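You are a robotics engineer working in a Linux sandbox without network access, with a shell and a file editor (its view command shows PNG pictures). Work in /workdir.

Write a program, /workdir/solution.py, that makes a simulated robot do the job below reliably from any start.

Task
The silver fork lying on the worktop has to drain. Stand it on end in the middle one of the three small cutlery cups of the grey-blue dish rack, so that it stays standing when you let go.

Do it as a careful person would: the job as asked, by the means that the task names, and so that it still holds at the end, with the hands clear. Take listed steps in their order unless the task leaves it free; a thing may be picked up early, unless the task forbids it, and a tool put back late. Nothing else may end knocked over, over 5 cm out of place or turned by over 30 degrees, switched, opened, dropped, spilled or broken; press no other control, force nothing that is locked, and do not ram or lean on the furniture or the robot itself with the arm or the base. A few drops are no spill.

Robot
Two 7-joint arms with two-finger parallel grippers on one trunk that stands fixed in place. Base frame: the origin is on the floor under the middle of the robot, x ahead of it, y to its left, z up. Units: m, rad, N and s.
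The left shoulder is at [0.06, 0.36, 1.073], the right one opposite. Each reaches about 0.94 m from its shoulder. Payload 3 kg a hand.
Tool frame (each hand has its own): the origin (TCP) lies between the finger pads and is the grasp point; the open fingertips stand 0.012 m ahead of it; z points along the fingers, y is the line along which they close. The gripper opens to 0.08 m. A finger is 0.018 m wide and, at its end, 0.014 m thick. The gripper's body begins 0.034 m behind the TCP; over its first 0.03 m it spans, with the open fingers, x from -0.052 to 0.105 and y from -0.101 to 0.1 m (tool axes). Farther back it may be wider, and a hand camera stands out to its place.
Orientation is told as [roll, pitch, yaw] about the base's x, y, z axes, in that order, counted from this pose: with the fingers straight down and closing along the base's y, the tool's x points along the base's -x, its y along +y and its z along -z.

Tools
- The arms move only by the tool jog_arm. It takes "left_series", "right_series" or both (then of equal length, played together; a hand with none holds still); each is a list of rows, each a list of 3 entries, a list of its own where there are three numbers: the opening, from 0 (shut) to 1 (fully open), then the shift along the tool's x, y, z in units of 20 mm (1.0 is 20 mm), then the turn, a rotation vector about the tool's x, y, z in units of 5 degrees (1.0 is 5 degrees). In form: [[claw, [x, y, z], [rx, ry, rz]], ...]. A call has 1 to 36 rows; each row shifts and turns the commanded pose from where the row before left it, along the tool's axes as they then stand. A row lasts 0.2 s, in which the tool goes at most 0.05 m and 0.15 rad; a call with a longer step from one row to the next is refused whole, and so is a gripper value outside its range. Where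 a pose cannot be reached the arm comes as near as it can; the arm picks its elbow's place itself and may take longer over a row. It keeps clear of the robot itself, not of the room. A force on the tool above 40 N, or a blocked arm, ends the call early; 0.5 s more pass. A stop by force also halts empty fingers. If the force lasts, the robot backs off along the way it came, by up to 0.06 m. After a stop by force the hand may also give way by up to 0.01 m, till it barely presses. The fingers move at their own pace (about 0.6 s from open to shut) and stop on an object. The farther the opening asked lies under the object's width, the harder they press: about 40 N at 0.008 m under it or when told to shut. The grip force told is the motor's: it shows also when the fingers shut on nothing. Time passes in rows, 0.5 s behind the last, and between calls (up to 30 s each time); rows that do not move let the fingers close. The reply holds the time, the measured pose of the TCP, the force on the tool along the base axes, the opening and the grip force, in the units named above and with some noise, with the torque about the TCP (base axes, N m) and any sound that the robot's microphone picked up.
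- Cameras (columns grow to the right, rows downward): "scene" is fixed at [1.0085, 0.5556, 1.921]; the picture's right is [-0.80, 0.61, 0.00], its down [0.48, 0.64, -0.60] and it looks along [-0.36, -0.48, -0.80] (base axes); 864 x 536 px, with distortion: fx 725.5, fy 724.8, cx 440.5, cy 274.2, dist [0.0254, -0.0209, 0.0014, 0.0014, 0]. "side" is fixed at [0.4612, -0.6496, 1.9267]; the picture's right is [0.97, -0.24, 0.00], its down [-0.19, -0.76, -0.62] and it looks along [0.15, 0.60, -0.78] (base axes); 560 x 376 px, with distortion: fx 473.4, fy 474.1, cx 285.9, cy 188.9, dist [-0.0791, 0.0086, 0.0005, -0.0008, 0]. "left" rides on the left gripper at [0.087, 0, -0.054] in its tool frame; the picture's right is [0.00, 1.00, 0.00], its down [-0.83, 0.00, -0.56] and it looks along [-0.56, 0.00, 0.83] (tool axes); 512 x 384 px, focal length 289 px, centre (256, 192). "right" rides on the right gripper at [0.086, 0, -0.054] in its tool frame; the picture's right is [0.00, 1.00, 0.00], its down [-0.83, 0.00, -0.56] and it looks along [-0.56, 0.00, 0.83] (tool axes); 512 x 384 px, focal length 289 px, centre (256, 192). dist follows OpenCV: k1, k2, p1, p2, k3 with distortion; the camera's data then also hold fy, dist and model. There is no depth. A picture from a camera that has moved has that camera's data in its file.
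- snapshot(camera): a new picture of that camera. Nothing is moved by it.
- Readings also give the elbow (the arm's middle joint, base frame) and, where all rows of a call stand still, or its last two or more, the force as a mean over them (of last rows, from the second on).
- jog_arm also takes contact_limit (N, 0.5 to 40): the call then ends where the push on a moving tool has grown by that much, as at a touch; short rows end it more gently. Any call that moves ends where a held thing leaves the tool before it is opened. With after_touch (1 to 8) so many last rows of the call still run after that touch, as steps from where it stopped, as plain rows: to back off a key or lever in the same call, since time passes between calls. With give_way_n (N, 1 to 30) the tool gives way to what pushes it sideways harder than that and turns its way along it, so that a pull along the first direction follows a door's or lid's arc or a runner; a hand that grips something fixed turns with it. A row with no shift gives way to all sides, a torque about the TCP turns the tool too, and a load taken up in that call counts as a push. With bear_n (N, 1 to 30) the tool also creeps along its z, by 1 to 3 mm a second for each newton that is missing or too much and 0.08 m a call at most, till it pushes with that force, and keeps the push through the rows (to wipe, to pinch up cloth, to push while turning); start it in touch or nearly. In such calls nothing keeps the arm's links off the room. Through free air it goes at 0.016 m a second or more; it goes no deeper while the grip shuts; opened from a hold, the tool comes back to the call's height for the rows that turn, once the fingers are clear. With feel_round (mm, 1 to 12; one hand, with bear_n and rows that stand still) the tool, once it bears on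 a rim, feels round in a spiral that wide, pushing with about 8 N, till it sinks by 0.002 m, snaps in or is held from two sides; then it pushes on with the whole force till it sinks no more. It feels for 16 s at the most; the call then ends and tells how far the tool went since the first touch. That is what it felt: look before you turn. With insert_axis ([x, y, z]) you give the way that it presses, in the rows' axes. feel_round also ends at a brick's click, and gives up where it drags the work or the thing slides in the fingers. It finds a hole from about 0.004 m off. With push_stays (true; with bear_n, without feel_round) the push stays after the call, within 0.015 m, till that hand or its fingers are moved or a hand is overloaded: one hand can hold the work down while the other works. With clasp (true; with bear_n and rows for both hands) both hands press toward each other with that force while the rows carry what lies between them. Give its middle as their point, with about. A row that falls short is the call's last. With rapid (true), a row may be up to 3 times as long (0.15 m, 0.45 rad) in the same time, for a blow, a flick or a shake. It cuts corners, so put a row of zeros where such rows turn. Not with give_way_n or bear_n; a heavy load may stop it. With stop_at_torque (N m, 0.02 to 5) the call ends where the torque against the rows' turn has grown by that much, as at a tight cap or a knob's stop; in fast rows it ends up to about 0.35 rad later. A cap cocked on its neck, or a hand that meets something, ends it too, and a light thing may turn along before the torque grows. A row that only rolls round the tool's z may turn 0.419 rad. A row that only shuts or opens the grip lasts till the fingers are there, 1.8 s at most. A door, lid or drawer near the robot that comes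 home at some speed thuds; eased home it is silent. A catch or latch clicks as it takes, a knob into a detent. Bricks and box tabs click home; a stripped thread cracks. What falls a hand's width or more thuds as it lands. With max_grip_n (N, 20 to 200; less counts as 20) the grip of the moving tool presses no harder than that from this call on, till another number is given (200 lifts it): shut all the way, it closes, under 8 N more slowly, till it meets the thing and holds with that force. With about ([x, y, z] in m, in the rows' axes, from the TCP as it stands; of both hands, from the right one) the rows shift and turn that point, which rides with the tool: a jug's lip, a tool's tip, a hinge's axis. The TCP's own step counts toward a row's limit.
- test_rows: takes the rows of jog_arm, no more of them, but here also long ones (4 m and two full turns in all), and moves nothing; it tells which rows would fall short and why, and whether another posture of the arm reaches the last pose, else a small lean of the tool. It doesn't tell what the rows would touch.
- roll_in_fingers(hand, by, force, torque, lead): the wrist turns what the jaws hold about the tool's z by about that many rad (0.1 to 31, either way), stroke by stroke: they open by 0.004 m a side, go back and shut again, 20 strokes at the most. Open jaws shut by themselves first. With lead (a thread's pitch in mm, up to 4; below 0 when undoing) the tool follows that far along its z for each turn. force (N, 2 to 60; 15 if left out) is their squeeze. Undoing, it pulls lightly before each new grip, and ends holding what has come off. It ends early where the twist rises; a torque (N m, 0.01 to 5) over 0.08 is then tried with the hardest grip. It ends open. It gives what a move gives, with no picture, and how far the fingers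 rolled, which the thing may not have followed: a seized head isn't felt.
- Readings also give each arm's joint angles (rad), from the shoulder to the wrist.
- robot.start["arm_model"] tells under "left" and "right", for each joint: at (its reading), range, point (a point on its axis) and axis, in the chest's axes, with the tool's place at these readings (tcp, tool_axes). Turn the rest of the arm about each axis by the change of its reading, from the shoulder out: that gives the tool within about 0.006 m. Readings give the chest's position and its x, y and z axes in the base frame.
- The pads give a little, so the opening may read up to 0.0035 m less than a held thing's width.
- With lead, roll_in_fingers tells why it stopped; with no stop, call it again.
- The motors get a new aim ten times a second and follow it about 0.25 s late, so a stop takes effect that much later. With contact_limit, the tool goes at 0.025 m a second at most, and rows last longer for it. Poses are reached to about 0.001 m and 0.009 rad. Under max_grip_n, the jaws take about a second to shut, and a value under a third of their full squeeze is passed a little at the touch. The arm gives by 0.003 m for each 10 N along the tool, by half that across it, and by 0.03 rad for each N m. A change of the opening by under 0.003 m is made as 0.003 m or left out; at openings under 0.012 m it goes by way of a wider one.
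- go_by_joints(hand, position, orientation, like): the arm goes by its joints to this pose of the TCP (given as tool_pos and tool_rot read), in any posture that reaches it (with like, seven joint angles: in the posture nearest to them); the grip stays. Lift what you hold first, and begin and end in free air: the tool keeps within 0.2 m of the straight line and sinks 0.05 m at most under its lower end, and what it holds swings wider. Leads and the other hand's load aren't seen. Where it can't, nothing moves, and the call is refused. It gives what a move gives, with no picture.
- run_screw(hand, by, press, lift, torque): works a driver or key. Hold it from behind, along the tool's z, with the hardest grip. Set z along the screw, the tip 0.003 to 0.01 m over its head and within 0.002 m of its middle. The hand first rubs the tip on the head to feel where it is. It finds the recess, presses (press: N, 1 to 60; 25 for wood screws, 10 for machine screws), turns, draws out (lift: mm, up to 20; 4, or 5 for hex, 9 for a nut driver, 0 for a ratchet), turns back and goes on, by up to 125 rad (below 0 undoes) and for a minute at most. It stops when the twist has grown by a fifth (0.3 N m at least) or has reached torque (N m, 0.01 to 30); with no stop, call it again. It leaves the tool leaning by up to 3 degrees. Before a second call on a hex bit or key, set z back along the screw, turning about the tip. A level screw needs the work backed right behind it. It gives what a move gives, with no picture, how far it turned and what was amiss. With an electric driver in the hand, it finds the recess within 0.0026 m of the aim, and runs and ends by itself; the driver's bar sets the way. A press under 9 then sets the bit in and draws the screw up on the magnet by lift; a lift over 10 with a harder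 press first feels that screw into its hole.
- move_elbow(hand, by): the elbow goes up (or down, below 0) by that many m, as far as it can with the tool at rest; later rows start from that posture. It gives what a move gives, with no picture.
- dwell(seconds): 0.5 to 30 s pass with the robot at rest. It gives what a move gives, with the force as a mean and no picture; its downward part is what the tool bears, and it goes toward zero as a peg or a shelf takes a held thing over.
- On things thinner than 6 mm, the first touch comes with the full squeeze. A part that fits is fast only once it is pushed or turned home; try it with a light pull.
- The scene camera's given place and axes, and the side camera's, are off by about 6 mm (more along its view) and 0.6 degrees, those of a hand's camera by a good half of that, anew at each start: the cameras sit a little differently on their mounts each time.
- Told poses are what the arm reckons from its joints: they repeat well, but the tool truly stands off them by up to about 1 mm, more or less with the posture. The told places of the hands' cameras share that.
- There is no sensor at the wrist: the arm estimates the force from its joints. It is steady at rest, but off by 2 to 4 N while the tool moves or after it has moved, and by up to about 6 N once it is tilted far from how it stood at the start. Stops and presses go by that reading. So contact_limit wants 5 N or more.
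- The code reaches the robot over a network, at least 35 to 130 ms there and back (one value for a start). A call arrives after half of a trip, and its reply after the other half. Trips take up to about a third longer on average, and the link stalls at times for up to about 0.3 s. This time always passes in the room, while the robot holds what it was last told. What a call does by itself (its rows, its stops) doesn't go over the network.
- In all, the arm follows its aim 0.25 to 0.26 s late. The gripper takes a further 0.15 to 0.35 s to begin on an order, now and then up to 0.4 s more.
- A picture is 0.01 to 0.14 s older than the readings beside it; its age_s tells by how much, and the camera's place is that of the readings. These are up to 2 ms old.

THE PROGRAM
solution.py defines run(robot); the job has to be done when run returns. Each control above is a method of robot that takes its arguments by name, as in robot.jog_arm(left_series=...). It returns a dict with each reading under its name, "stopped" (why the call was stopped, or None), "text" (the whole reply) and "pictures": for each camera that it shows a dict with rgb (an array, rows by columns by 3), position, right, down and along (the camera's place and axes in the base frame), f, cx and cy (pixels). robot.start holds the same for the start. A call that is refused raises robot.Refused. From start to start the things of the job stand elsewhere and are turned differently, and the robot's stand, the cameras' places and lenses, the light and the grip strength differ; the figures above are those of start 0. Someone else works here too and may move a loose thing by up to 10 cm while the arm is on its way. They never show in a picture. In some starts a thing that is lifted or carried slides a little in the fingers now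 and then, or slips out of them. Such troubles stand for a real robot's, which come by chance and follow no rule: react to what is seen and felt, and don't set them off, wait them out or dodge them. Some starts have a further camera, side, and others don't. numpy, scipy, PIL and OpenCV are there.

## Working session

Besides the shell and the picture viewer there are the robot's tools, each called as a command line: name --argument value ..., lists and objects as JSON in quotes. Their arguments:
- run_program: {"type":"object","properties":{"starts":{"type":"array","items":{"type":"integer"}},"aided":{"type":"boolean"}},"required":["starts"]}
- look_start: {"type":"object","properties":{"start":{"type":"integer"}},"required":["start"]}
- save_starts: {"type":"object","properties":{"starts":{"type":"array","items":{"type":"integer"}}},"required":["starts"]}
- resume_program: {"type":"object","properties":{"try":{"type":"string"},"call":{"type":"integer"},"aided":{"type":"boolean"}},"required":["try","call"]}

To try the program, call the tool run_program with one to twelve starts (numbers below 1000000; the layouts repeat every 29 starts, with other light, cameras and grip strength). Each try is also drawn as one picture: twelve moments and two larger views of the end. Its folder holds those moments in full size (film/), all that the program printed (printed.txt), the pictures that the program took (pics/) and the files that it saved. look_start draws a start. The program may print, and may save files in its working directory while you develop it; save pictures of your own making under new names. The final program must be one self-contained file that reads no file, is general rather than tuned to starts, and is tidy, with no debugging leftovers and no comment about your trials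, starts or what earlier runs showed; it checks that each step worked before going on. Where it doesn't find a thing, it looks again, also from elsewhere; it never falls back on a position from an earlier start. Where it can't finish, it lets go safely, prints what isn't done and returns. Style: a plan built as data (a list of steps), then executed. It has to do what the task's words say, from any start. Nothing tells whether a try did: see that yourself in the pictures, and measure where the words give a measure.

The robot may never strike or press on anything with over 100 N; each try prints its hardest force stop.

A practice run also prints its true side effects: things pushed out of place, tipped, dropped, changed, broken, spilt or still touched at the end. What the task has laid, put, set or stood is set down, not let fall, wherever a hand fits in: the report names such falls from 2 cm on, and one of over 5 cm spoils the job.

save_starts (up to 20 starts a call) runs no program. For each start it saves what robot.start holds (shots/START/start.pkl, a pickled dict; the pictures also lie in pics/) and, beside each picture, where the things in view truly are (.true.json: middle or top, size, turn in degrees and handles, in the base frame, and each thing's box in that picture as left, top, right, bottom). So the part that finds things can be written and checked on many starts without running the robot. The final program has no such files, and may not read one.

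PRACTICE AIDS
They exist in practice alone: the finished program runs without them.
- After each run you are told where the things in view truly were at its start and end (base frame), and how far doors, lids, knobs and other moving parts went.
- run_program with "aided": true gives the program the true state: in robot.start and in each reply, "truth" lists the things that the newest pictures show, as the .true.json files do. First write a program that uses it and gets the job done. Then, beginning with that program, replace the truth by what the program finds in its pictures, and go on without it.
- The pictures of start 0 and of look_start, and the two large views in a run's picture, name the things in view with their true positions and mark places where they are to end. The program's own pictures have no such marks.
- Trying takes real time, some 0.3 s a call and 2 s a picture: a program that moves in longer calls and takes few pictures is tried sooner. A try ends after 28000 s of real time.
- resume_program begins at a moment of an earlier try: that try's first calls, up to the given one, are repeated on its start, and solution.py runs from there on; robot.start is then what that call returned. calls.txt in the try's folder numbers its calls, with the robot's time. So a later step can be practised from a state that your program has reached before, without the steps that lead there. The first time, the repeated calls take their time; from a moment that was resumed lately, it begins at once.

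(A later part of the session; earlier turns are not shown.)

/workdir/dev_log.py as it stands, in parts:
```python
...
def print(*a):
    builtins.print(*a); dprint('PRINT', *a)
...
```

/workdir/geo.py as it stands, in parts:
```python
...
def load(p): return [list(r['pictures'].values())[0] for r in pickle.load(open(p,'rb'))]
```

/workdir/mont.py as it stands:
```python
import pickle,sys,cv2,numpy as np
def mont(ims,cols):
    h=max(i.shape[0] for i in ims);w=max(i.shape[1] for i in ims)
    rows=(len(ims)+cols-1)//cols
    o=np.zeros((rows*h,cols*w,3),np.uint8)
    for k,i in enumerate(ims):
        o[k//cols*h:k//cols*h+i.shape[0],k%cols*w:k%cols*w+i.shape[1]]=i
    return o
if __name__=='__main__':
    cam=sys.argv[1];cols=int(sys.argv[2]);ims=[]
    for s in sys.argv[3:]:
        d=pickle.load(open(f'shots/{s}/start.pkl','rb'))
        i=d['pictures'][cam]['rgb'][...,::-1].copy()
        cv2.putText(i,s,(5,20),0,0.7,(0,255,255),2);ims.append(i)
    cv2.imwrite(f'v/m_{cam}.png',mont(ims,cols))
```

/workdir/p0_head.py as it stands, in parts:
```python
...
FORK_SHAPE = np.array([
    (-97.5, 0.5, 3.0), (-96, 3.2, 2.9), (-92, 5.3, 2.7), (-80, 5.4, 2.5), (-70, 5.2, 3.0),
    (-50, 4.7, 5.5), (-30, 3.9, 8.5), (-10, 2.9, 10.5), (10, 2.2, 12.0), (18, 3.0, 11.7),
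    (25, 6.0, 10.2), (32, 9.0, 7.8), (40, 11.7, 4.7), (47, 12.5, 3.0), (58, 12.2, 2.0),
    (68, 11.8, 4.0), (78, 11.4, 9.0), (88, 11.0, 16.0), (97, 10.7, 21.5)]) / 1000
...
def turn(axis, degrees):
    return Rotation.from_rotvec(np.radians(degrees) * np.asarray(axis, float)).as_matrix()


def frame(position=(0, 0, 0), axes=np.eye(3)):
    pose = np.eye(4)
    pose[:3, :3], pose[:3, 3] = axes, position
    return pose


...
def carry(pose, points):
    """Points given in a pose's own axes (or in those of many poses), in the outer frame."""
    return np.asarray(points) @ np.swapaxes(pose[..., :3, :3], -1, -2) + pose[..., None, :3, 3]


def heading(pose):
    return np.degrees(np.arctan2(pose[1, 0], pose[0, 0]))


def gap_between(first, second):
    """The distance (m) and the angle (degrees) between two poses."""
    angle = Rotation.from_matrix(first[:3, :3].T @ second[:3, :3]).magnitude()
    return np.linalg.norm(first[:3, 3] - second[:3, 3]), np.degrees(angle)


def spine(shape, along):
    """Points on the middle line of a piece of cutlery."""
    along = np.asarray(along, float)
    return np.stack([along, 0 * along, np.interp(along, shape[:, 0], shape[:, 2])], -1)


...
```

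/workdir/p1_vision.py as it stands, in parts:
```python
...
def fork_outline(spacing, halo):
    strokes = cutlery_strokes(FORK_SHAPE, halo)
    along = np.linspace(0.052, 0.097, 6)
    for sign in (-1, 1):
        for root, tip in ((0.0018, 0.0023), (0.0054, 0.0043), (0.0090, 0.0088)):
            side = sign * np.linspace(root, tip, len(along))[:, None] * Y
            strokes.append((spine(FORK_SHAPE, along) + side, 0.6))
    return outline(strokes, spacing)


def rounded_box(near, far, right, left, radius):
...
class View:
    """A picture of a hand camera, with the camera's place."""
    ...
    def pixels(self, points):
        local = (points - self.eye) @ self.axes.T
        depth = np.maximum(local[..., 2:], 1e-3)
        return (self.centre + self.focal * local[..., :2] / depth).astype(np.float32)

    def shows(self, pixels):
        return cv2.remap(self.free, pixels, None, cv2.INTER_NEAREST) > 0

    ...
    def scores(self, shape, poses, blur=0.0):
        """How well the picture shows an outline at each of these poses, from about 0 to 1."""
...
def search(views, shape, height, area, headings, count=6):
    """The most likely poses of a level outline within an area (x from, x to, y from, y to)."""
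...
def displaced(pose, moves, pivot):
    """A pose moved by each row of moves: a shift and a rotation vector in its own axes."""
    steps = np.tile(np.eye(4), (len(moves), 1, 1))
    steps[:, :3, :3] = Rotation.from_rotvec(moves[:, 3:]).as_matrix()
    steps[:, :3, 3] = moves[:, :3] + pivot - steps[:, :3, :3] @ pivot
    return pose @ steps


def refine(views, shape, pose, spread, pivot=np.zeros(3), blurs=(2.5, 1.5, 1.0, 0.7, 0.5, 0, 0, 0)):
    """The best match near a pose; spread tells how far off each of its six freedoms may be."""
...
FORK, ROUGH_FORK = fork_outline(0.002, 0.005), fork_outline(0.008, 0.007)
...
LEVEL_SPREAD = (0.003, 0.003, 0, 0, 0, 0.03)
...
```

View /workdir/v/a.png

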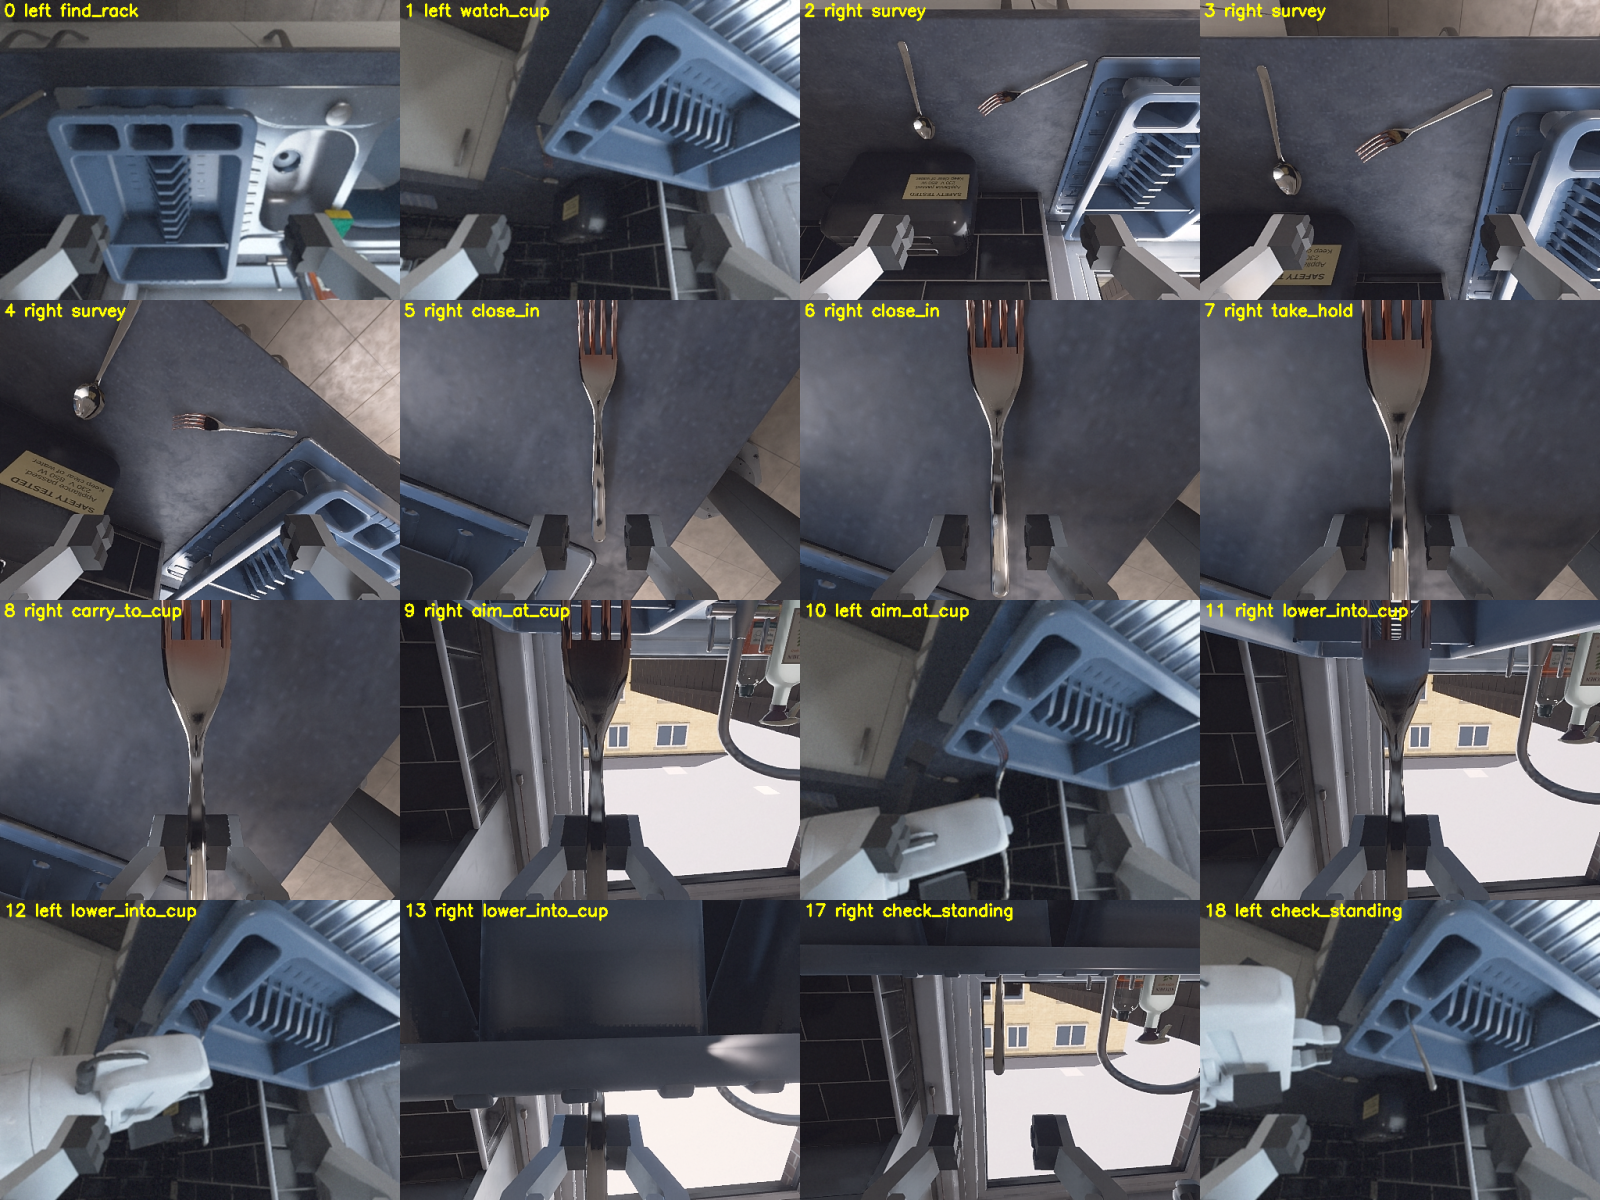

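```bash
cd /workdir && cat > ds.py <<'EOF'
import pickle,glob,time,sys
exec(''.join(open(f).read() for f in ('p0_head.py','p1_vision.py','p2_motion.py','p3_plan.py')))
np.set_printoptions(precision=1,suppress=True,linewidth=200)
from mont import mont
def logs(pat='0*'):
    for f in sorted(glob.glob(f'runs/{pat}/log.pkl')):
        if int(f[5:8])>=8: yield f.split('/')[1],pickle.load(open(f,'rb'))
def view(e): return View(e['picture'],e['tool'],e['width'],e['error'])
def thing(e,n): return next((t for t in e['truth'] if t['name']==n),None)
def tfork(e):
    f=thing(e,'fork');return None if f is None else frame((*f['centre'][:2],.9),turn(Z,f['yaw']))
def surveys(pat='0*'):
    for n,L in logs(pat):
        k=0
        while k<len(L):
            if L[k]['action']=='survey':
                j=k
                while j<len(L) and L[j]['action']=='survey': j+=1
                yield n,k,L[k:j];k=j
            else: k+=1
def err(p,t):
    d=np.linalg.inv(t)@p;return np.r_[d[:2,3]*1e3,heading(d)]
def draw(v,items,scale=1,gamma=.7):
    im=cv2.resize((255*(v.rgb[...,::-1]/255.)**gamma).astype(np.uint8),None,fx=scale,fy=scale,interpolation=cv2.INTER_CUBIC)
    for shape,pose,col in items:
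        for u in (v.pixels(carry(pose,shape.points[shape.weights>0]))+.5)*scale:
            if abs(u).max()<5000: cv2.circle(im,tuple(u.astype(int)),0 if scale<2 else 1,col,-1)
    return im
EOF
cat > t8.py <<'EOF'
exec(open('ds.py').read())
for n,k,E in surveys():
    rack=E[0]['room']['rack'];c=rack[:3,3];t=time.time();V=[view(e) for e in E];T=tfork(E[-1])
    area=(c[0]-.14,c[0]+.32,c[1]-.62,c[1]-.14);o=''
    for vs in ([V[0]],[V[1]],[V[2]],V):
        ms=[refine(vs,FORK,p,LEVEL_SPREAD) for p in search(vs,ROUGH_FORK,.9,area,range(0,360,3),5)]
        good=[m for m in ms if gap_between(m.pose,T)[0]<.01 and gap_between(m.pose,T)[1]<8];bad=[m for m in ms if gap_between(m.pose,T)[0]>.03 or gap_between(m.pose,T)[1]>20]
        o+=' | %.2f %.2f'%(max([m.score for m in good]+[0]),max([m.score for m in bad]+[0]))
    print(n,k,o,err(max(ms,key=lambda m:m.score).pose,T),'%.1f'%(time.time()-t),flush=True)
EOF
python t8.py
```

```text
008_start13 2  | 0.55 0.40 | 0.77 0.39 | 0.71 0.51 | 0.62 0.34 [-3.8 -0.3  0.2] 19.4
008_start13 8  | 0.44 0.40 | 0.69 0.42 | 0.61 0.45 | 0.56 0.40 [-4.6 -0.7 -0.1] 18.3
008_start2 2  | 0.66 0.35 | 0.78 0.47 | 0.80 0.36 | 0.72 0.43 [-1.  -1.1  0.1] 18.3
008_start2 11  | 0.62 0.45 | 0.77 0.45 | 0.80 0.43 | 0.71 0.43 [-2.  -1.   0.3] 17.5
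008_start4 2  | 0.52 0.47 | 0.74 0.47 | 0.61 0.47 | 0.59 0.43 [ 0.5 -1.9 -0.4] 17.8
009_start32 2  | 0.50 0.40 | 0.71 0.45 | 0.46 0.45 | 0.53 0.39 [-1.9 -2.1  0.1] 18.2
009_start32 8  | 0.50 0.39 | 0.72 0.47 | 0.63 0.47 | 0.58 0.43 [-1.9 -1.5  0.4] 18.5
009_start34 2  | 0.35 0.50 | 0.66 0.44 | 0.49 0.47 | 0.46 0.47 [-54.1 105.8  63.9] 18.9
009_start34 8  | 0.58 0.50 | 0.77 0.44 | 0.71 0.47 | 0.66 0.43 [0.3 1.7 0.3] 18.7
009_start34 14  | 0.64 0.51 | 0.78 0.44 | 0.64 0.50 | 0.67 0.42 [1.  1.3 0.4] 18.6
009_start34 20  | 0.59 0.51 | 0.77 0.43 | 0.70 0.48 | 0.64 0.49 [ 0.3  1.9 -0. ] 18.3
009_start37 2  | 0.58 0.44 | 0.80 0.45 | 0.60 0.41 | 0.60 0.39 [0.4 3.  0. ] 17.9
009_start37 8  | 0.50 0.42 | 0.64 0.42 | 0.63 0.44 | 0.53 0.37 [1.5 0.2 0.7] 17.9
009_start38 2  | 0.00 0.45 | 0.68 0.39 | 0.76 0.46 | 0.58 0.35 [1.7 0.8 0.6] 17.8
009_start38 8  | 0.00 0.42 | 0.66 0.41 | 0.72 0.51 | 0.52 0.39 [-0.6  0.2  0.4] 18.7
009_start38 17  | 0.50 0.40 | 0.71 0.42 | 0.68 0.44 | 0.52 0.39 [-0.  -1.2 -0.9] 19.5
009_start40 2  | 0.44 0.49 | 0.64 0.36 | 0.00 0.51 | 0.51 0.47 [-1.   0.1 -0.3] 19.6
009_start40 8  | 0.48 0.49 | 0.68 0.41 | 0.59 0.53 | 0.57 0.47 [-1.6 -0.4 -0.4] 19.6
009_start45 2  | 0.33 0.34 | 0.63 0.38 | 0.64 0.24 | 0.52 0.34 [-2.8  0.3 -0.2] 19.4
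009_start45 8  | 0.47 0.32 | 0.61 0.34 | 0.61 0.40 | 0.54 0.34 [-3.6  0.9 -0.4] 19.9
009_start49 2  | 0.00 0.45 | 0.58 0.34 | 0.00 0.45 | 0.44 0.41 [-0.6  2.2  0.4] 18.7
009_start49 10  | 0.00 0.39 | 0.43 0.38 | 0.49 0.40 | 0.39 0.36 [-1.8  1.7  0.4] 18.1
009_start49 16  | 0.00 0.39 | 0.66 0.36 | 0.68 0.41 | 0.57 0.36 [-0.5 -0.4 -0.5] 18.8
009_start55 2  | 0.65 0.46 | 0.81 0.41 | 0.66 0.44 | 0.70 0.39 [-0.5 -0.8  0.1] 19.0
```

```bash
cd /workdir && cat > t9.py <<'EOF'
exec(open('ds.py').read())
rng=np.random.default_rng(0);ims=[]
for n,L in logs():
    for k,e in enumerate(L):
        if e['action'] in('close_in','take_hold') and e['hand']=='right' and e['in_hand'] is None and tfork(e) is not None:
            v=view(e);T=tfork(e);t=time.time()
            g=T@frame((*rng.normal(size=2)*.003,0),turn(Z,rng.normal()*1.5))
            m=refine([v],FORK,g,(.004,.004,0,0,0,.03),blurs=(4,2.5,1.5,1,.7,.5,0,0))
            m6=refine([v],FORK,m.pose,(.002,.002,.002,.02,.02,.02))
            far=max(refine([v],FORK,T@frame((*rng.normal(size=2)*.03,0),turn(Z,rng.normal()*8)),(.004,.004,0,0,0,.03),blurs=(4,2.5,1.5,1,.7,.5,0,0)).score for _ in range(1))
            d=np.linalg.inv(T)@m6.pose
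            print(n,k,'h %.0f'%((e['tool'][2,3]-.915)*1e3),'%.2f'%m.score,err(m.pose,T),'%.2f'%m6.score,d[:3,3]*1e3,Rotation.from_matrix(d[:3,:3]).as_rotvec(degrees=True),'far %.2f'%far,'vis %.2f'%(v.shows(v.pixels(carry(T[None],FORK.points)))[0]*np.maximum(FORK.weights,0)).sum(),'%.1f'%(time.time()-t))
            if n=='009_start55': ims.append(draw(v,[(FORK,m.pose,(0,255,0))],2)[:,256:768])
cv2.imwrite('v/a.png',mont(ims,3))
EOF
python t9.py | awk 'NR%2==1'
```

```text
008_start13 5 h 70 0.74 [ 2.2 -1.2  0. ] 0.78 [ 1.8 -1.6  3.1] [0.4 1.  0.3] far 0.38 vis 0.47 1.7
008_start13 11 h 70 0.83 [ 0.3 -1.8  0. ] 0.83 [ 0.1 -1.8 -0.1] [ 0.4 -0.2  0.1] far 0.83 vis 1.00 1.4
008_start13 13 h 1 0.85 [ 0.9 -1.9 -0.1] 0.86 [-0.3 -2.   0.5] [-0.3  0.2 -0.1] far 0.49 vis 0.61 1.6
008_start2 6 h 20 0.83 [-1.3 -0.3  0.4] 0.84 [-1.3 -0.2  0.9] [0.4 1.1 0.4] far 0.00 vis 0.64 1.5
008_start2 14 h 70 0.82 [-0.8 -0.6  0.5] 0.83 [-0.9  0.1 -0.6] [-0.2 -0.7  0.1] far 0.60 vis 0.89 1.3
008_start2 16 h -0 0.86 [-1.4 -0.1  0.7] 0.88 [-1.5 -0.1  0.5] [-0.1  1.2  0.7] far 0.46 vis 0.49 1.6
008_start4 6 h 21 0.85 [ 1.9  0.1 -0.7] 0.86 [1.  0.  1.4] [-0.4 -0.  -0.7] far 0.27 vis 0.76 1.6
009_start32 5 h 70 0.73 [-0.2 -2.5  0.6] 0.74 [-0.4 -2.4 -0.8] [-0.1 -0.8  0.6] far 0.08 vis 0.55 1.6
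009_start32 7 h 0 0.71 [ 1.  -2.4  0.4] 0.71 [ 1.  -2.4 -0.1] [ 0.2 -0.1  0.4] far 0.28 vis 0.37 1.5
009_start32 12 h 19 0.83 [-0.3 -2.9  0.7] 0.84 [-0.2 -2.9  0.9] [-0.4 -0.2  0.7] far 0.83 vis 0.70 1.6
009_start34 5 h 69 0.85 [-2.   1.7  0.3] 0.85 [-1.9  1.8 -0.2] [0.3 0.6 0.3] far 0.17 vis 0.83 1.4
009_start34 7 h -1 0.88 [-2.   2.5  0.1] 0.89 [-2.2  2.4  1.5] [-0.2  0.8  0.1] far -0.00 vis 0.52 2.2
009_start34 12 h 70 0.88 [-1.6  1.8  0.5] 0.88 [-2.1  1.7 -0.9] [-0.4  0.3  0.5] far 0.41 vis 0.86 1.4
009_start34 18 h 19 0.84 [-0.9 -1.7  0.6] 0.84 [-1.  -1.6 -0.1] [ 0.5 -0.1  0.7] far 0.26 vis 0.49 1.5
009_start34 23 h 70 0.84 [-3.4  2.1  0.5] 0.84 [-3.3  2.1 -1.1] [ 0.4 -0.1  0.5] far 0.19 vis 1.00 1.4
009_start34 25 h 0 0.89 [-2.5  2.1  0.4] 0.91 [-1.6  2.1 -1. ] [ 0.7 -0.2  0.2] far 0.90 vis 0.54 1.5
009_start37 6 h 19 0.80 [ 1.   1.4 -0.3] 0.81 [-0.1  1.5 -0.3] [-0.2  0.9 -0.5] far 0.02 vis 0.60 1.6
009_start37 11 h 70 0.82 [1.  1.1 0.7] 0.82 [ 1.1  1.2 -0.7] [0.4 0.1 0.7] far 0.18 vis 1.00 1.5
009_start37 13 h 0 0.84 [2.  1.5 0.2] 0.86 [2.1 1.6 2.4] [0.7 0.4 0.4] far 0.09 vis 0.66 1.6
009_start38 6 h 19 0.83 [-1.2  1.2  0.3] 0.84 [-1.2  1.2  1.3] [-0.2  0.3  0.3] far 0.01 vis 0.76 1.3
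009_start38 11 h 70 0.78 [-0.1  1.8  0.1] 0.79 [-0.1  1.8  0.5] [-0.4  0.1  0. ] far 0.01 vis 1.00 1.4
009_start38 13 h 0 0.87 [-0.9  1.4  0.1] 0.89 [-0.7  1.5  2. ] [0.4 0.  0.1] far 0.13 vis 0.65 1.5
009_start38 21 h 20 0.84 [-0.3  1.1 -0.3] 0.85 [0.5 1.2 2.2] [-0.2  0.2 -0.3] far 0.00 vis 0.74 1.4
009_start40 5 h 69 0.82 [ 2.1 -1.2  0.2] 0.83 [ 1.9 -1.1  0.3] [ 0.4 -0.   0.3] far 0.41 vis 0.92 1.3
009_start40 7 h -1 0.79 [-1.2 -1.  -0.2] 0.86 [-1.5 -1.3 -2.4] [-0.1 -0.3 -0.2] far 0.01 vis 0.36 1.4
009_start40 12 h 20 0.85 [-4.5  0.5  0.6] 0.85 [-4.5  0.5 -0.2] [ 0.3 -0.3  0.6] far 0.45 vis 0.65 1.6
009_start45 5 h 67 0.75 [-1.4  1.3  0.4] 0.75 [-1.3  1.4  0.7] [ 0.6 -0.5  0.2] far 0.04 vis 0.62 1.5
009_start45 7 h -3 0.65 [-1.6  1.4  0.9] 0.67 [-1.8  1.3 -0. ] [-1.1  0.8  0.9] far 0.65 vis 0.59 1.5
009_start45 12 h 19 0.84 [-0.9  0.7  0.5] 0.85 [-0.3  0.7 -0.3] [ 0.  -0.6  0.5] far 0.01 vis 0.72 1.5
009_start49 5 h 69 0.82 [-3.   1.1 -0.1] 0.83 [-2.8  1.  -0.6] [-0.3 -0.2 -0.1] far 0.25 vis 0.85 1.3
009_start49 7 h -1 0.68 [-2.7  0.8  0.3] 0.71 [-2.4  1.   0.3] [0.  1.4 0.8] far 0.02 vis 0.32 1.6
009_start49 14 h 19 0.70 [-1.8  0.   0.3] 0.76 [-3.8  1.9 -2.7] [-0.3  0.9 -1.1] far 0.22 vis 0.55 1.5
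009_start49 19 h 70 0.83 [1.  1.1 0.1] 0.84 [0.8 1.2 0.1] [ 0.6 -0.8  0.1] far 0.16 vis 1.00 1.2
009_start49 21 h 1 0.87 [ 0.3  1.5 -0.5] 0.89 [0.7 1.6 1.5] [ 1.   0.5 -0.6] far 0.48 vis 0.51 1.4
009_start55 6 h 19 0.85 [-1.8 -0.   0.4] 0.86 [-1.2  0.1  0.8] [0.5 0.3 0.4] far 0.23 vis 0.66 1.7
```

View /workdir/v/a.png

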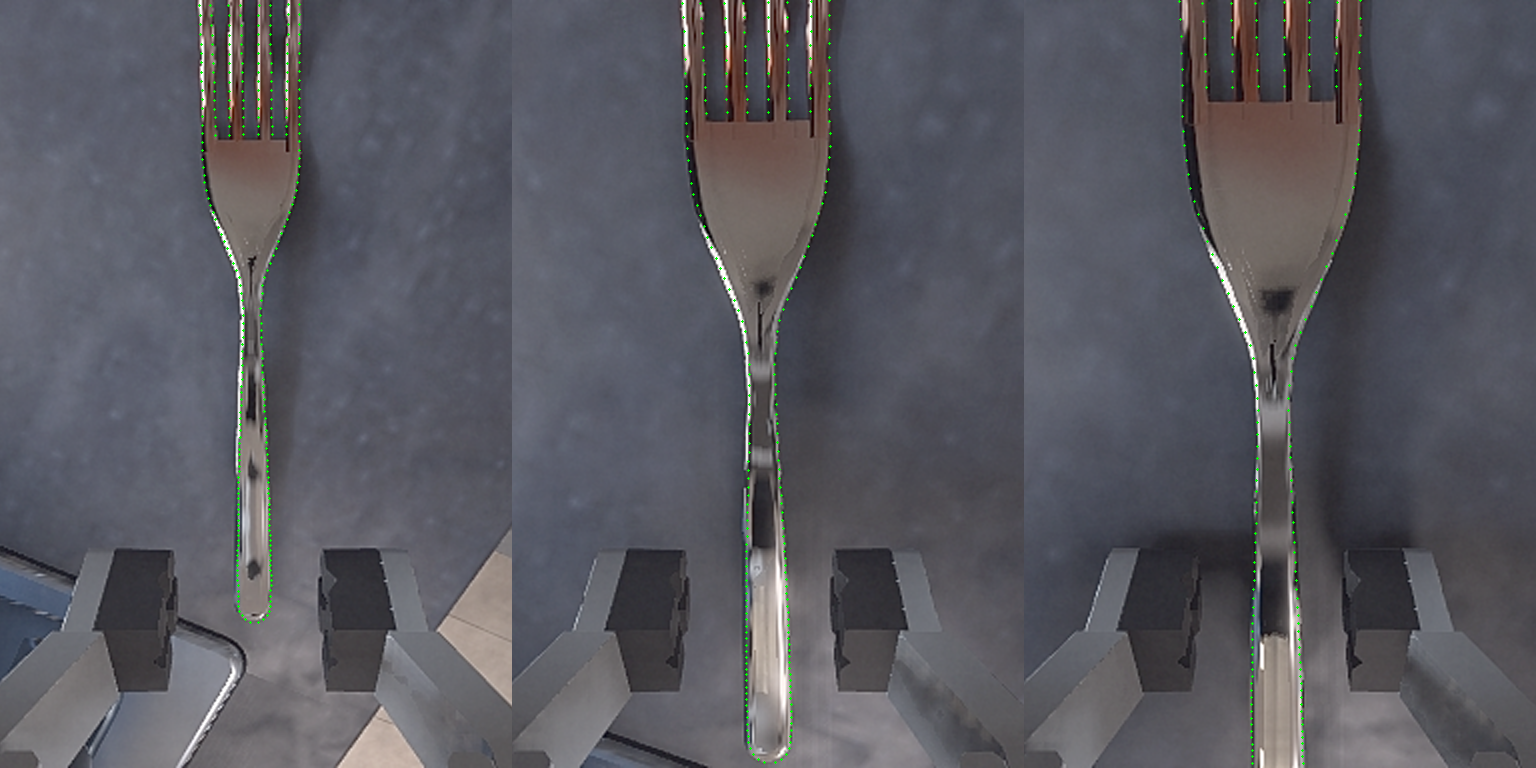

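```bash
cd /workdir && python - <<'EOF'
p=open('p1_vision.py').read()
p=p.replace('''            strokes.append((spine(FORK_SHAPE, along) + side, 0.6))
''','''            strokes.append((spine(FORK_SHAPE, along) + side, 0.6))
    for gap in (-0.0072, 0, 0.0072):
        strokes.append((spine(FORK_SHAPE, 0.0512) + np.outer((gap - 0.0015, gap + 0.0015), Y), 1.5))
''')
open('p1_vision.py','w').write(p)
EOF
cat > t10.py <<'EOF'
exec(open('ds.py').read())
rng=np.random.default_rng(0);ims=[];A=[]
for n,L in logs():
    for k,e in enumerate(L):
        if e['action'] in('carry_to_cup','aim_at_cup') and e['hand']=='right' and e['in_hand'] is not None:
            f=thing(e,'fork');o=''
            if f is None: continue
            v=view(e);G=e['tool']@e['in_hand'];piv=np.linalg.inv(e['in_hand'])[:3,3]
            g=displaced(G,np.array([[.004,0,.002,0,.12,0]])*rng.normal(size=6),piv)[0]
            grid=np.array([(a,0,b,0,c,0) for a in np.linspace(-.02,.02,11) for b in (-.003,0,.003) for c in np.linspace(-.5,.5,21)])
            P=displaced(g,grid,piv);p=P[v.scores(FORK,P,2).argmax()]
            m=refine([v],FORK,p,(.003,.001,.002,.04,.04,.015),piv)
            print(n,k,e['action'][:5],'%.2f'%m.score,(carry(m.pose,[[0,0,.011]])[0]-f['centre'])*1e3,'tilt %.1f'%np.degrees(np.arccos(m.pose[2,2])),f['tilt'],'| prior',(carry(G,[[0,0,.011]])[0]-f['centre'])*1e3,'cam',(carry(np.linalg.inv(e['tool']),[v.eye])[0]*1e3))
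            if e['action']=='aim_at_cup': ims.append(draw(v,[(FORK,m.pose,(0,255,0))],1)[:,128:384])
cv2.imwrite('v/a.png',mont(ims,6))
EOF
python t10.py
```

```text
008_start13 14 carry 0.89 [ 0.9 -0.5 -3.4] tilt 5.5 0 | prior [ 0.8  1.1 -0.6] cam [ 86.5   0.9 -57.9]
008_start13 15 aim_a 0.80 [ 3.3  0.3 -1.8] tilt 91.1 93 | prior [-1.4 -0.3 -1.1] cam [ 86.3  -0.3 -57.3]
008_start2 8 carry 0.87 [-4.4  0.7 13.9] tilt 20.5 9 | prior [-4.7 -0.7 25.6] cam [ 83.8   0.4 -46.7]
008_start2 17 carry 0.87 [-0.1  0.7  3.1] tilt 3.8 0 | prior [0.2 0.5 0.2] cam [ 83.7   0.3 -46.4]
008_start2 18 aim_a 0.81 [-2.2  0.3 -0.5] tilt 95.2 93 | prior [-2.6  0.2 -5.8] cam [ 83.9   0.6 -47.4]
008_start4 8 carry 0.90 [-0.4  1.4  1. ] tilt 4.5 0 | prior [ 0.2 -0.9 -0.1] cam [ 87.8   1.8 -52.4]
008_start4 9 aim_a 0.85 [-0.7  0.2  0.2] tilt 91.4 90 | prior [0.5 0.2 0.6] cam [ 87.4   1.8 -52.6]
009_start32 14 carry 0.88 [-0.5 -1.6  1.7] tilt 3.0 0 | prior [-0.8  0.3 -0.5] cam [ 84.2   4.3 -51.6]
009_start32 15 aim_a 0.82 [-1.7  0.1 -0.1] tilt 91.5 90 | prior [-0.2  0.1  1.1] cam [ 84.6   2.7 -51.9]
009_start34 26 carry 0.92 [ 0.4  3.4 -0.4] tilt 2.1 0 | prior [ 0.1 -0.3 -0.1] cam [ 82.4  -0.9 -51.5]
009_start34 27 aim_a 0.83 [-2.7 -0.7  0.4] tilt 94.9 90 | prior [ 0.4 -0.6  0.3] cam [ 84.4   1.7 -51.1]
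009_start37 14 carry 0.88 [ 0.7 -0.8 -0.9] tilt 3.0 0 | prior [-0.5  0.5  0.4] cam [ 93.5  -0.2 -58.9]
009_start37 15 aim_a 0.76 [ 0.7 -0.9 -2.1] tilt 95.4 93 | prior [-1.  -1.   0.2] cam [ 93.3   1.2 -58.4]
009_start38 14 carry 0.88 [ 1.  -0.5  0.6] tilt 1.9 0 | prior [ 0.1 -1.3  0.1] cam [ 92.3  -4.3 -56.9]
009_start38 23 carry 0.88 [ 0.8 -0.9  6.4] tilt 4.4 0 | prior [0.7 0.2 0.5] cam [ 91.9  -4.3 -56.7]
009_start38 24 aim_a 0.83 [ 0.7  0.1 -1.5] tilt 95.0 94 | prior [-2.6 -0.7 -0.2] cam [ 93.3  -2.9 -55.5]
009_start40 14 carry 0.88 [-2.3  3.  -1.7] tilt 0.3 0 | prior [0.8 0.5 0. ] cam [ 77.1  -2.7 -51. ]
009_start40 15 aim_a 0.77 [0.2 0.8 1.3] tilt 89.2 90 | prior [-0.7  1.  -0.2] cam [ 79.3  -1.7 -51.2]
009_start45 14 carry 0.83 [ 1.   0.1 -2.3] tilt 1.3 0 | prior [ 0.4 -0.1  0.7] cam [ 85.1  -0.6 -52.3]
009_start45 15 aim_a 0.70 [ 0.5 -0.1 -0.5] tilt 91.8 90 | prior [ 0.5 -0.9  0.4] cam [ 86.4   1.5 -51.5]
009_start49 22 carry 0.89 [0.4 0.1 0.1] tilt 0.9 0 | prior [-0.1 -0.3  0.1] cam [ 80.9  -0.9 -42.4]
009_start49 23 aim_a 0.72 [-0.1 -0.1 -0.9] tilt 93.3 93 | prior [-2.6  0.2 -3.5] cam [ 81.2  -0.3 -41.9]
009_start55 8 carry 0.90 [-0.1  0.9  0.9] tilt 3.3 0 | prior [ 0.2 -0.2 -0.2] cam [ 85.7   0.8 -55.7]
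009_start55 9 aim_a 0.82 [-1.9 -1.1 -0.2] tilt 92.1 90 | prior [-0.4 -0.8 -0.1] cam [ 87.3   1.5 -56.2]
```

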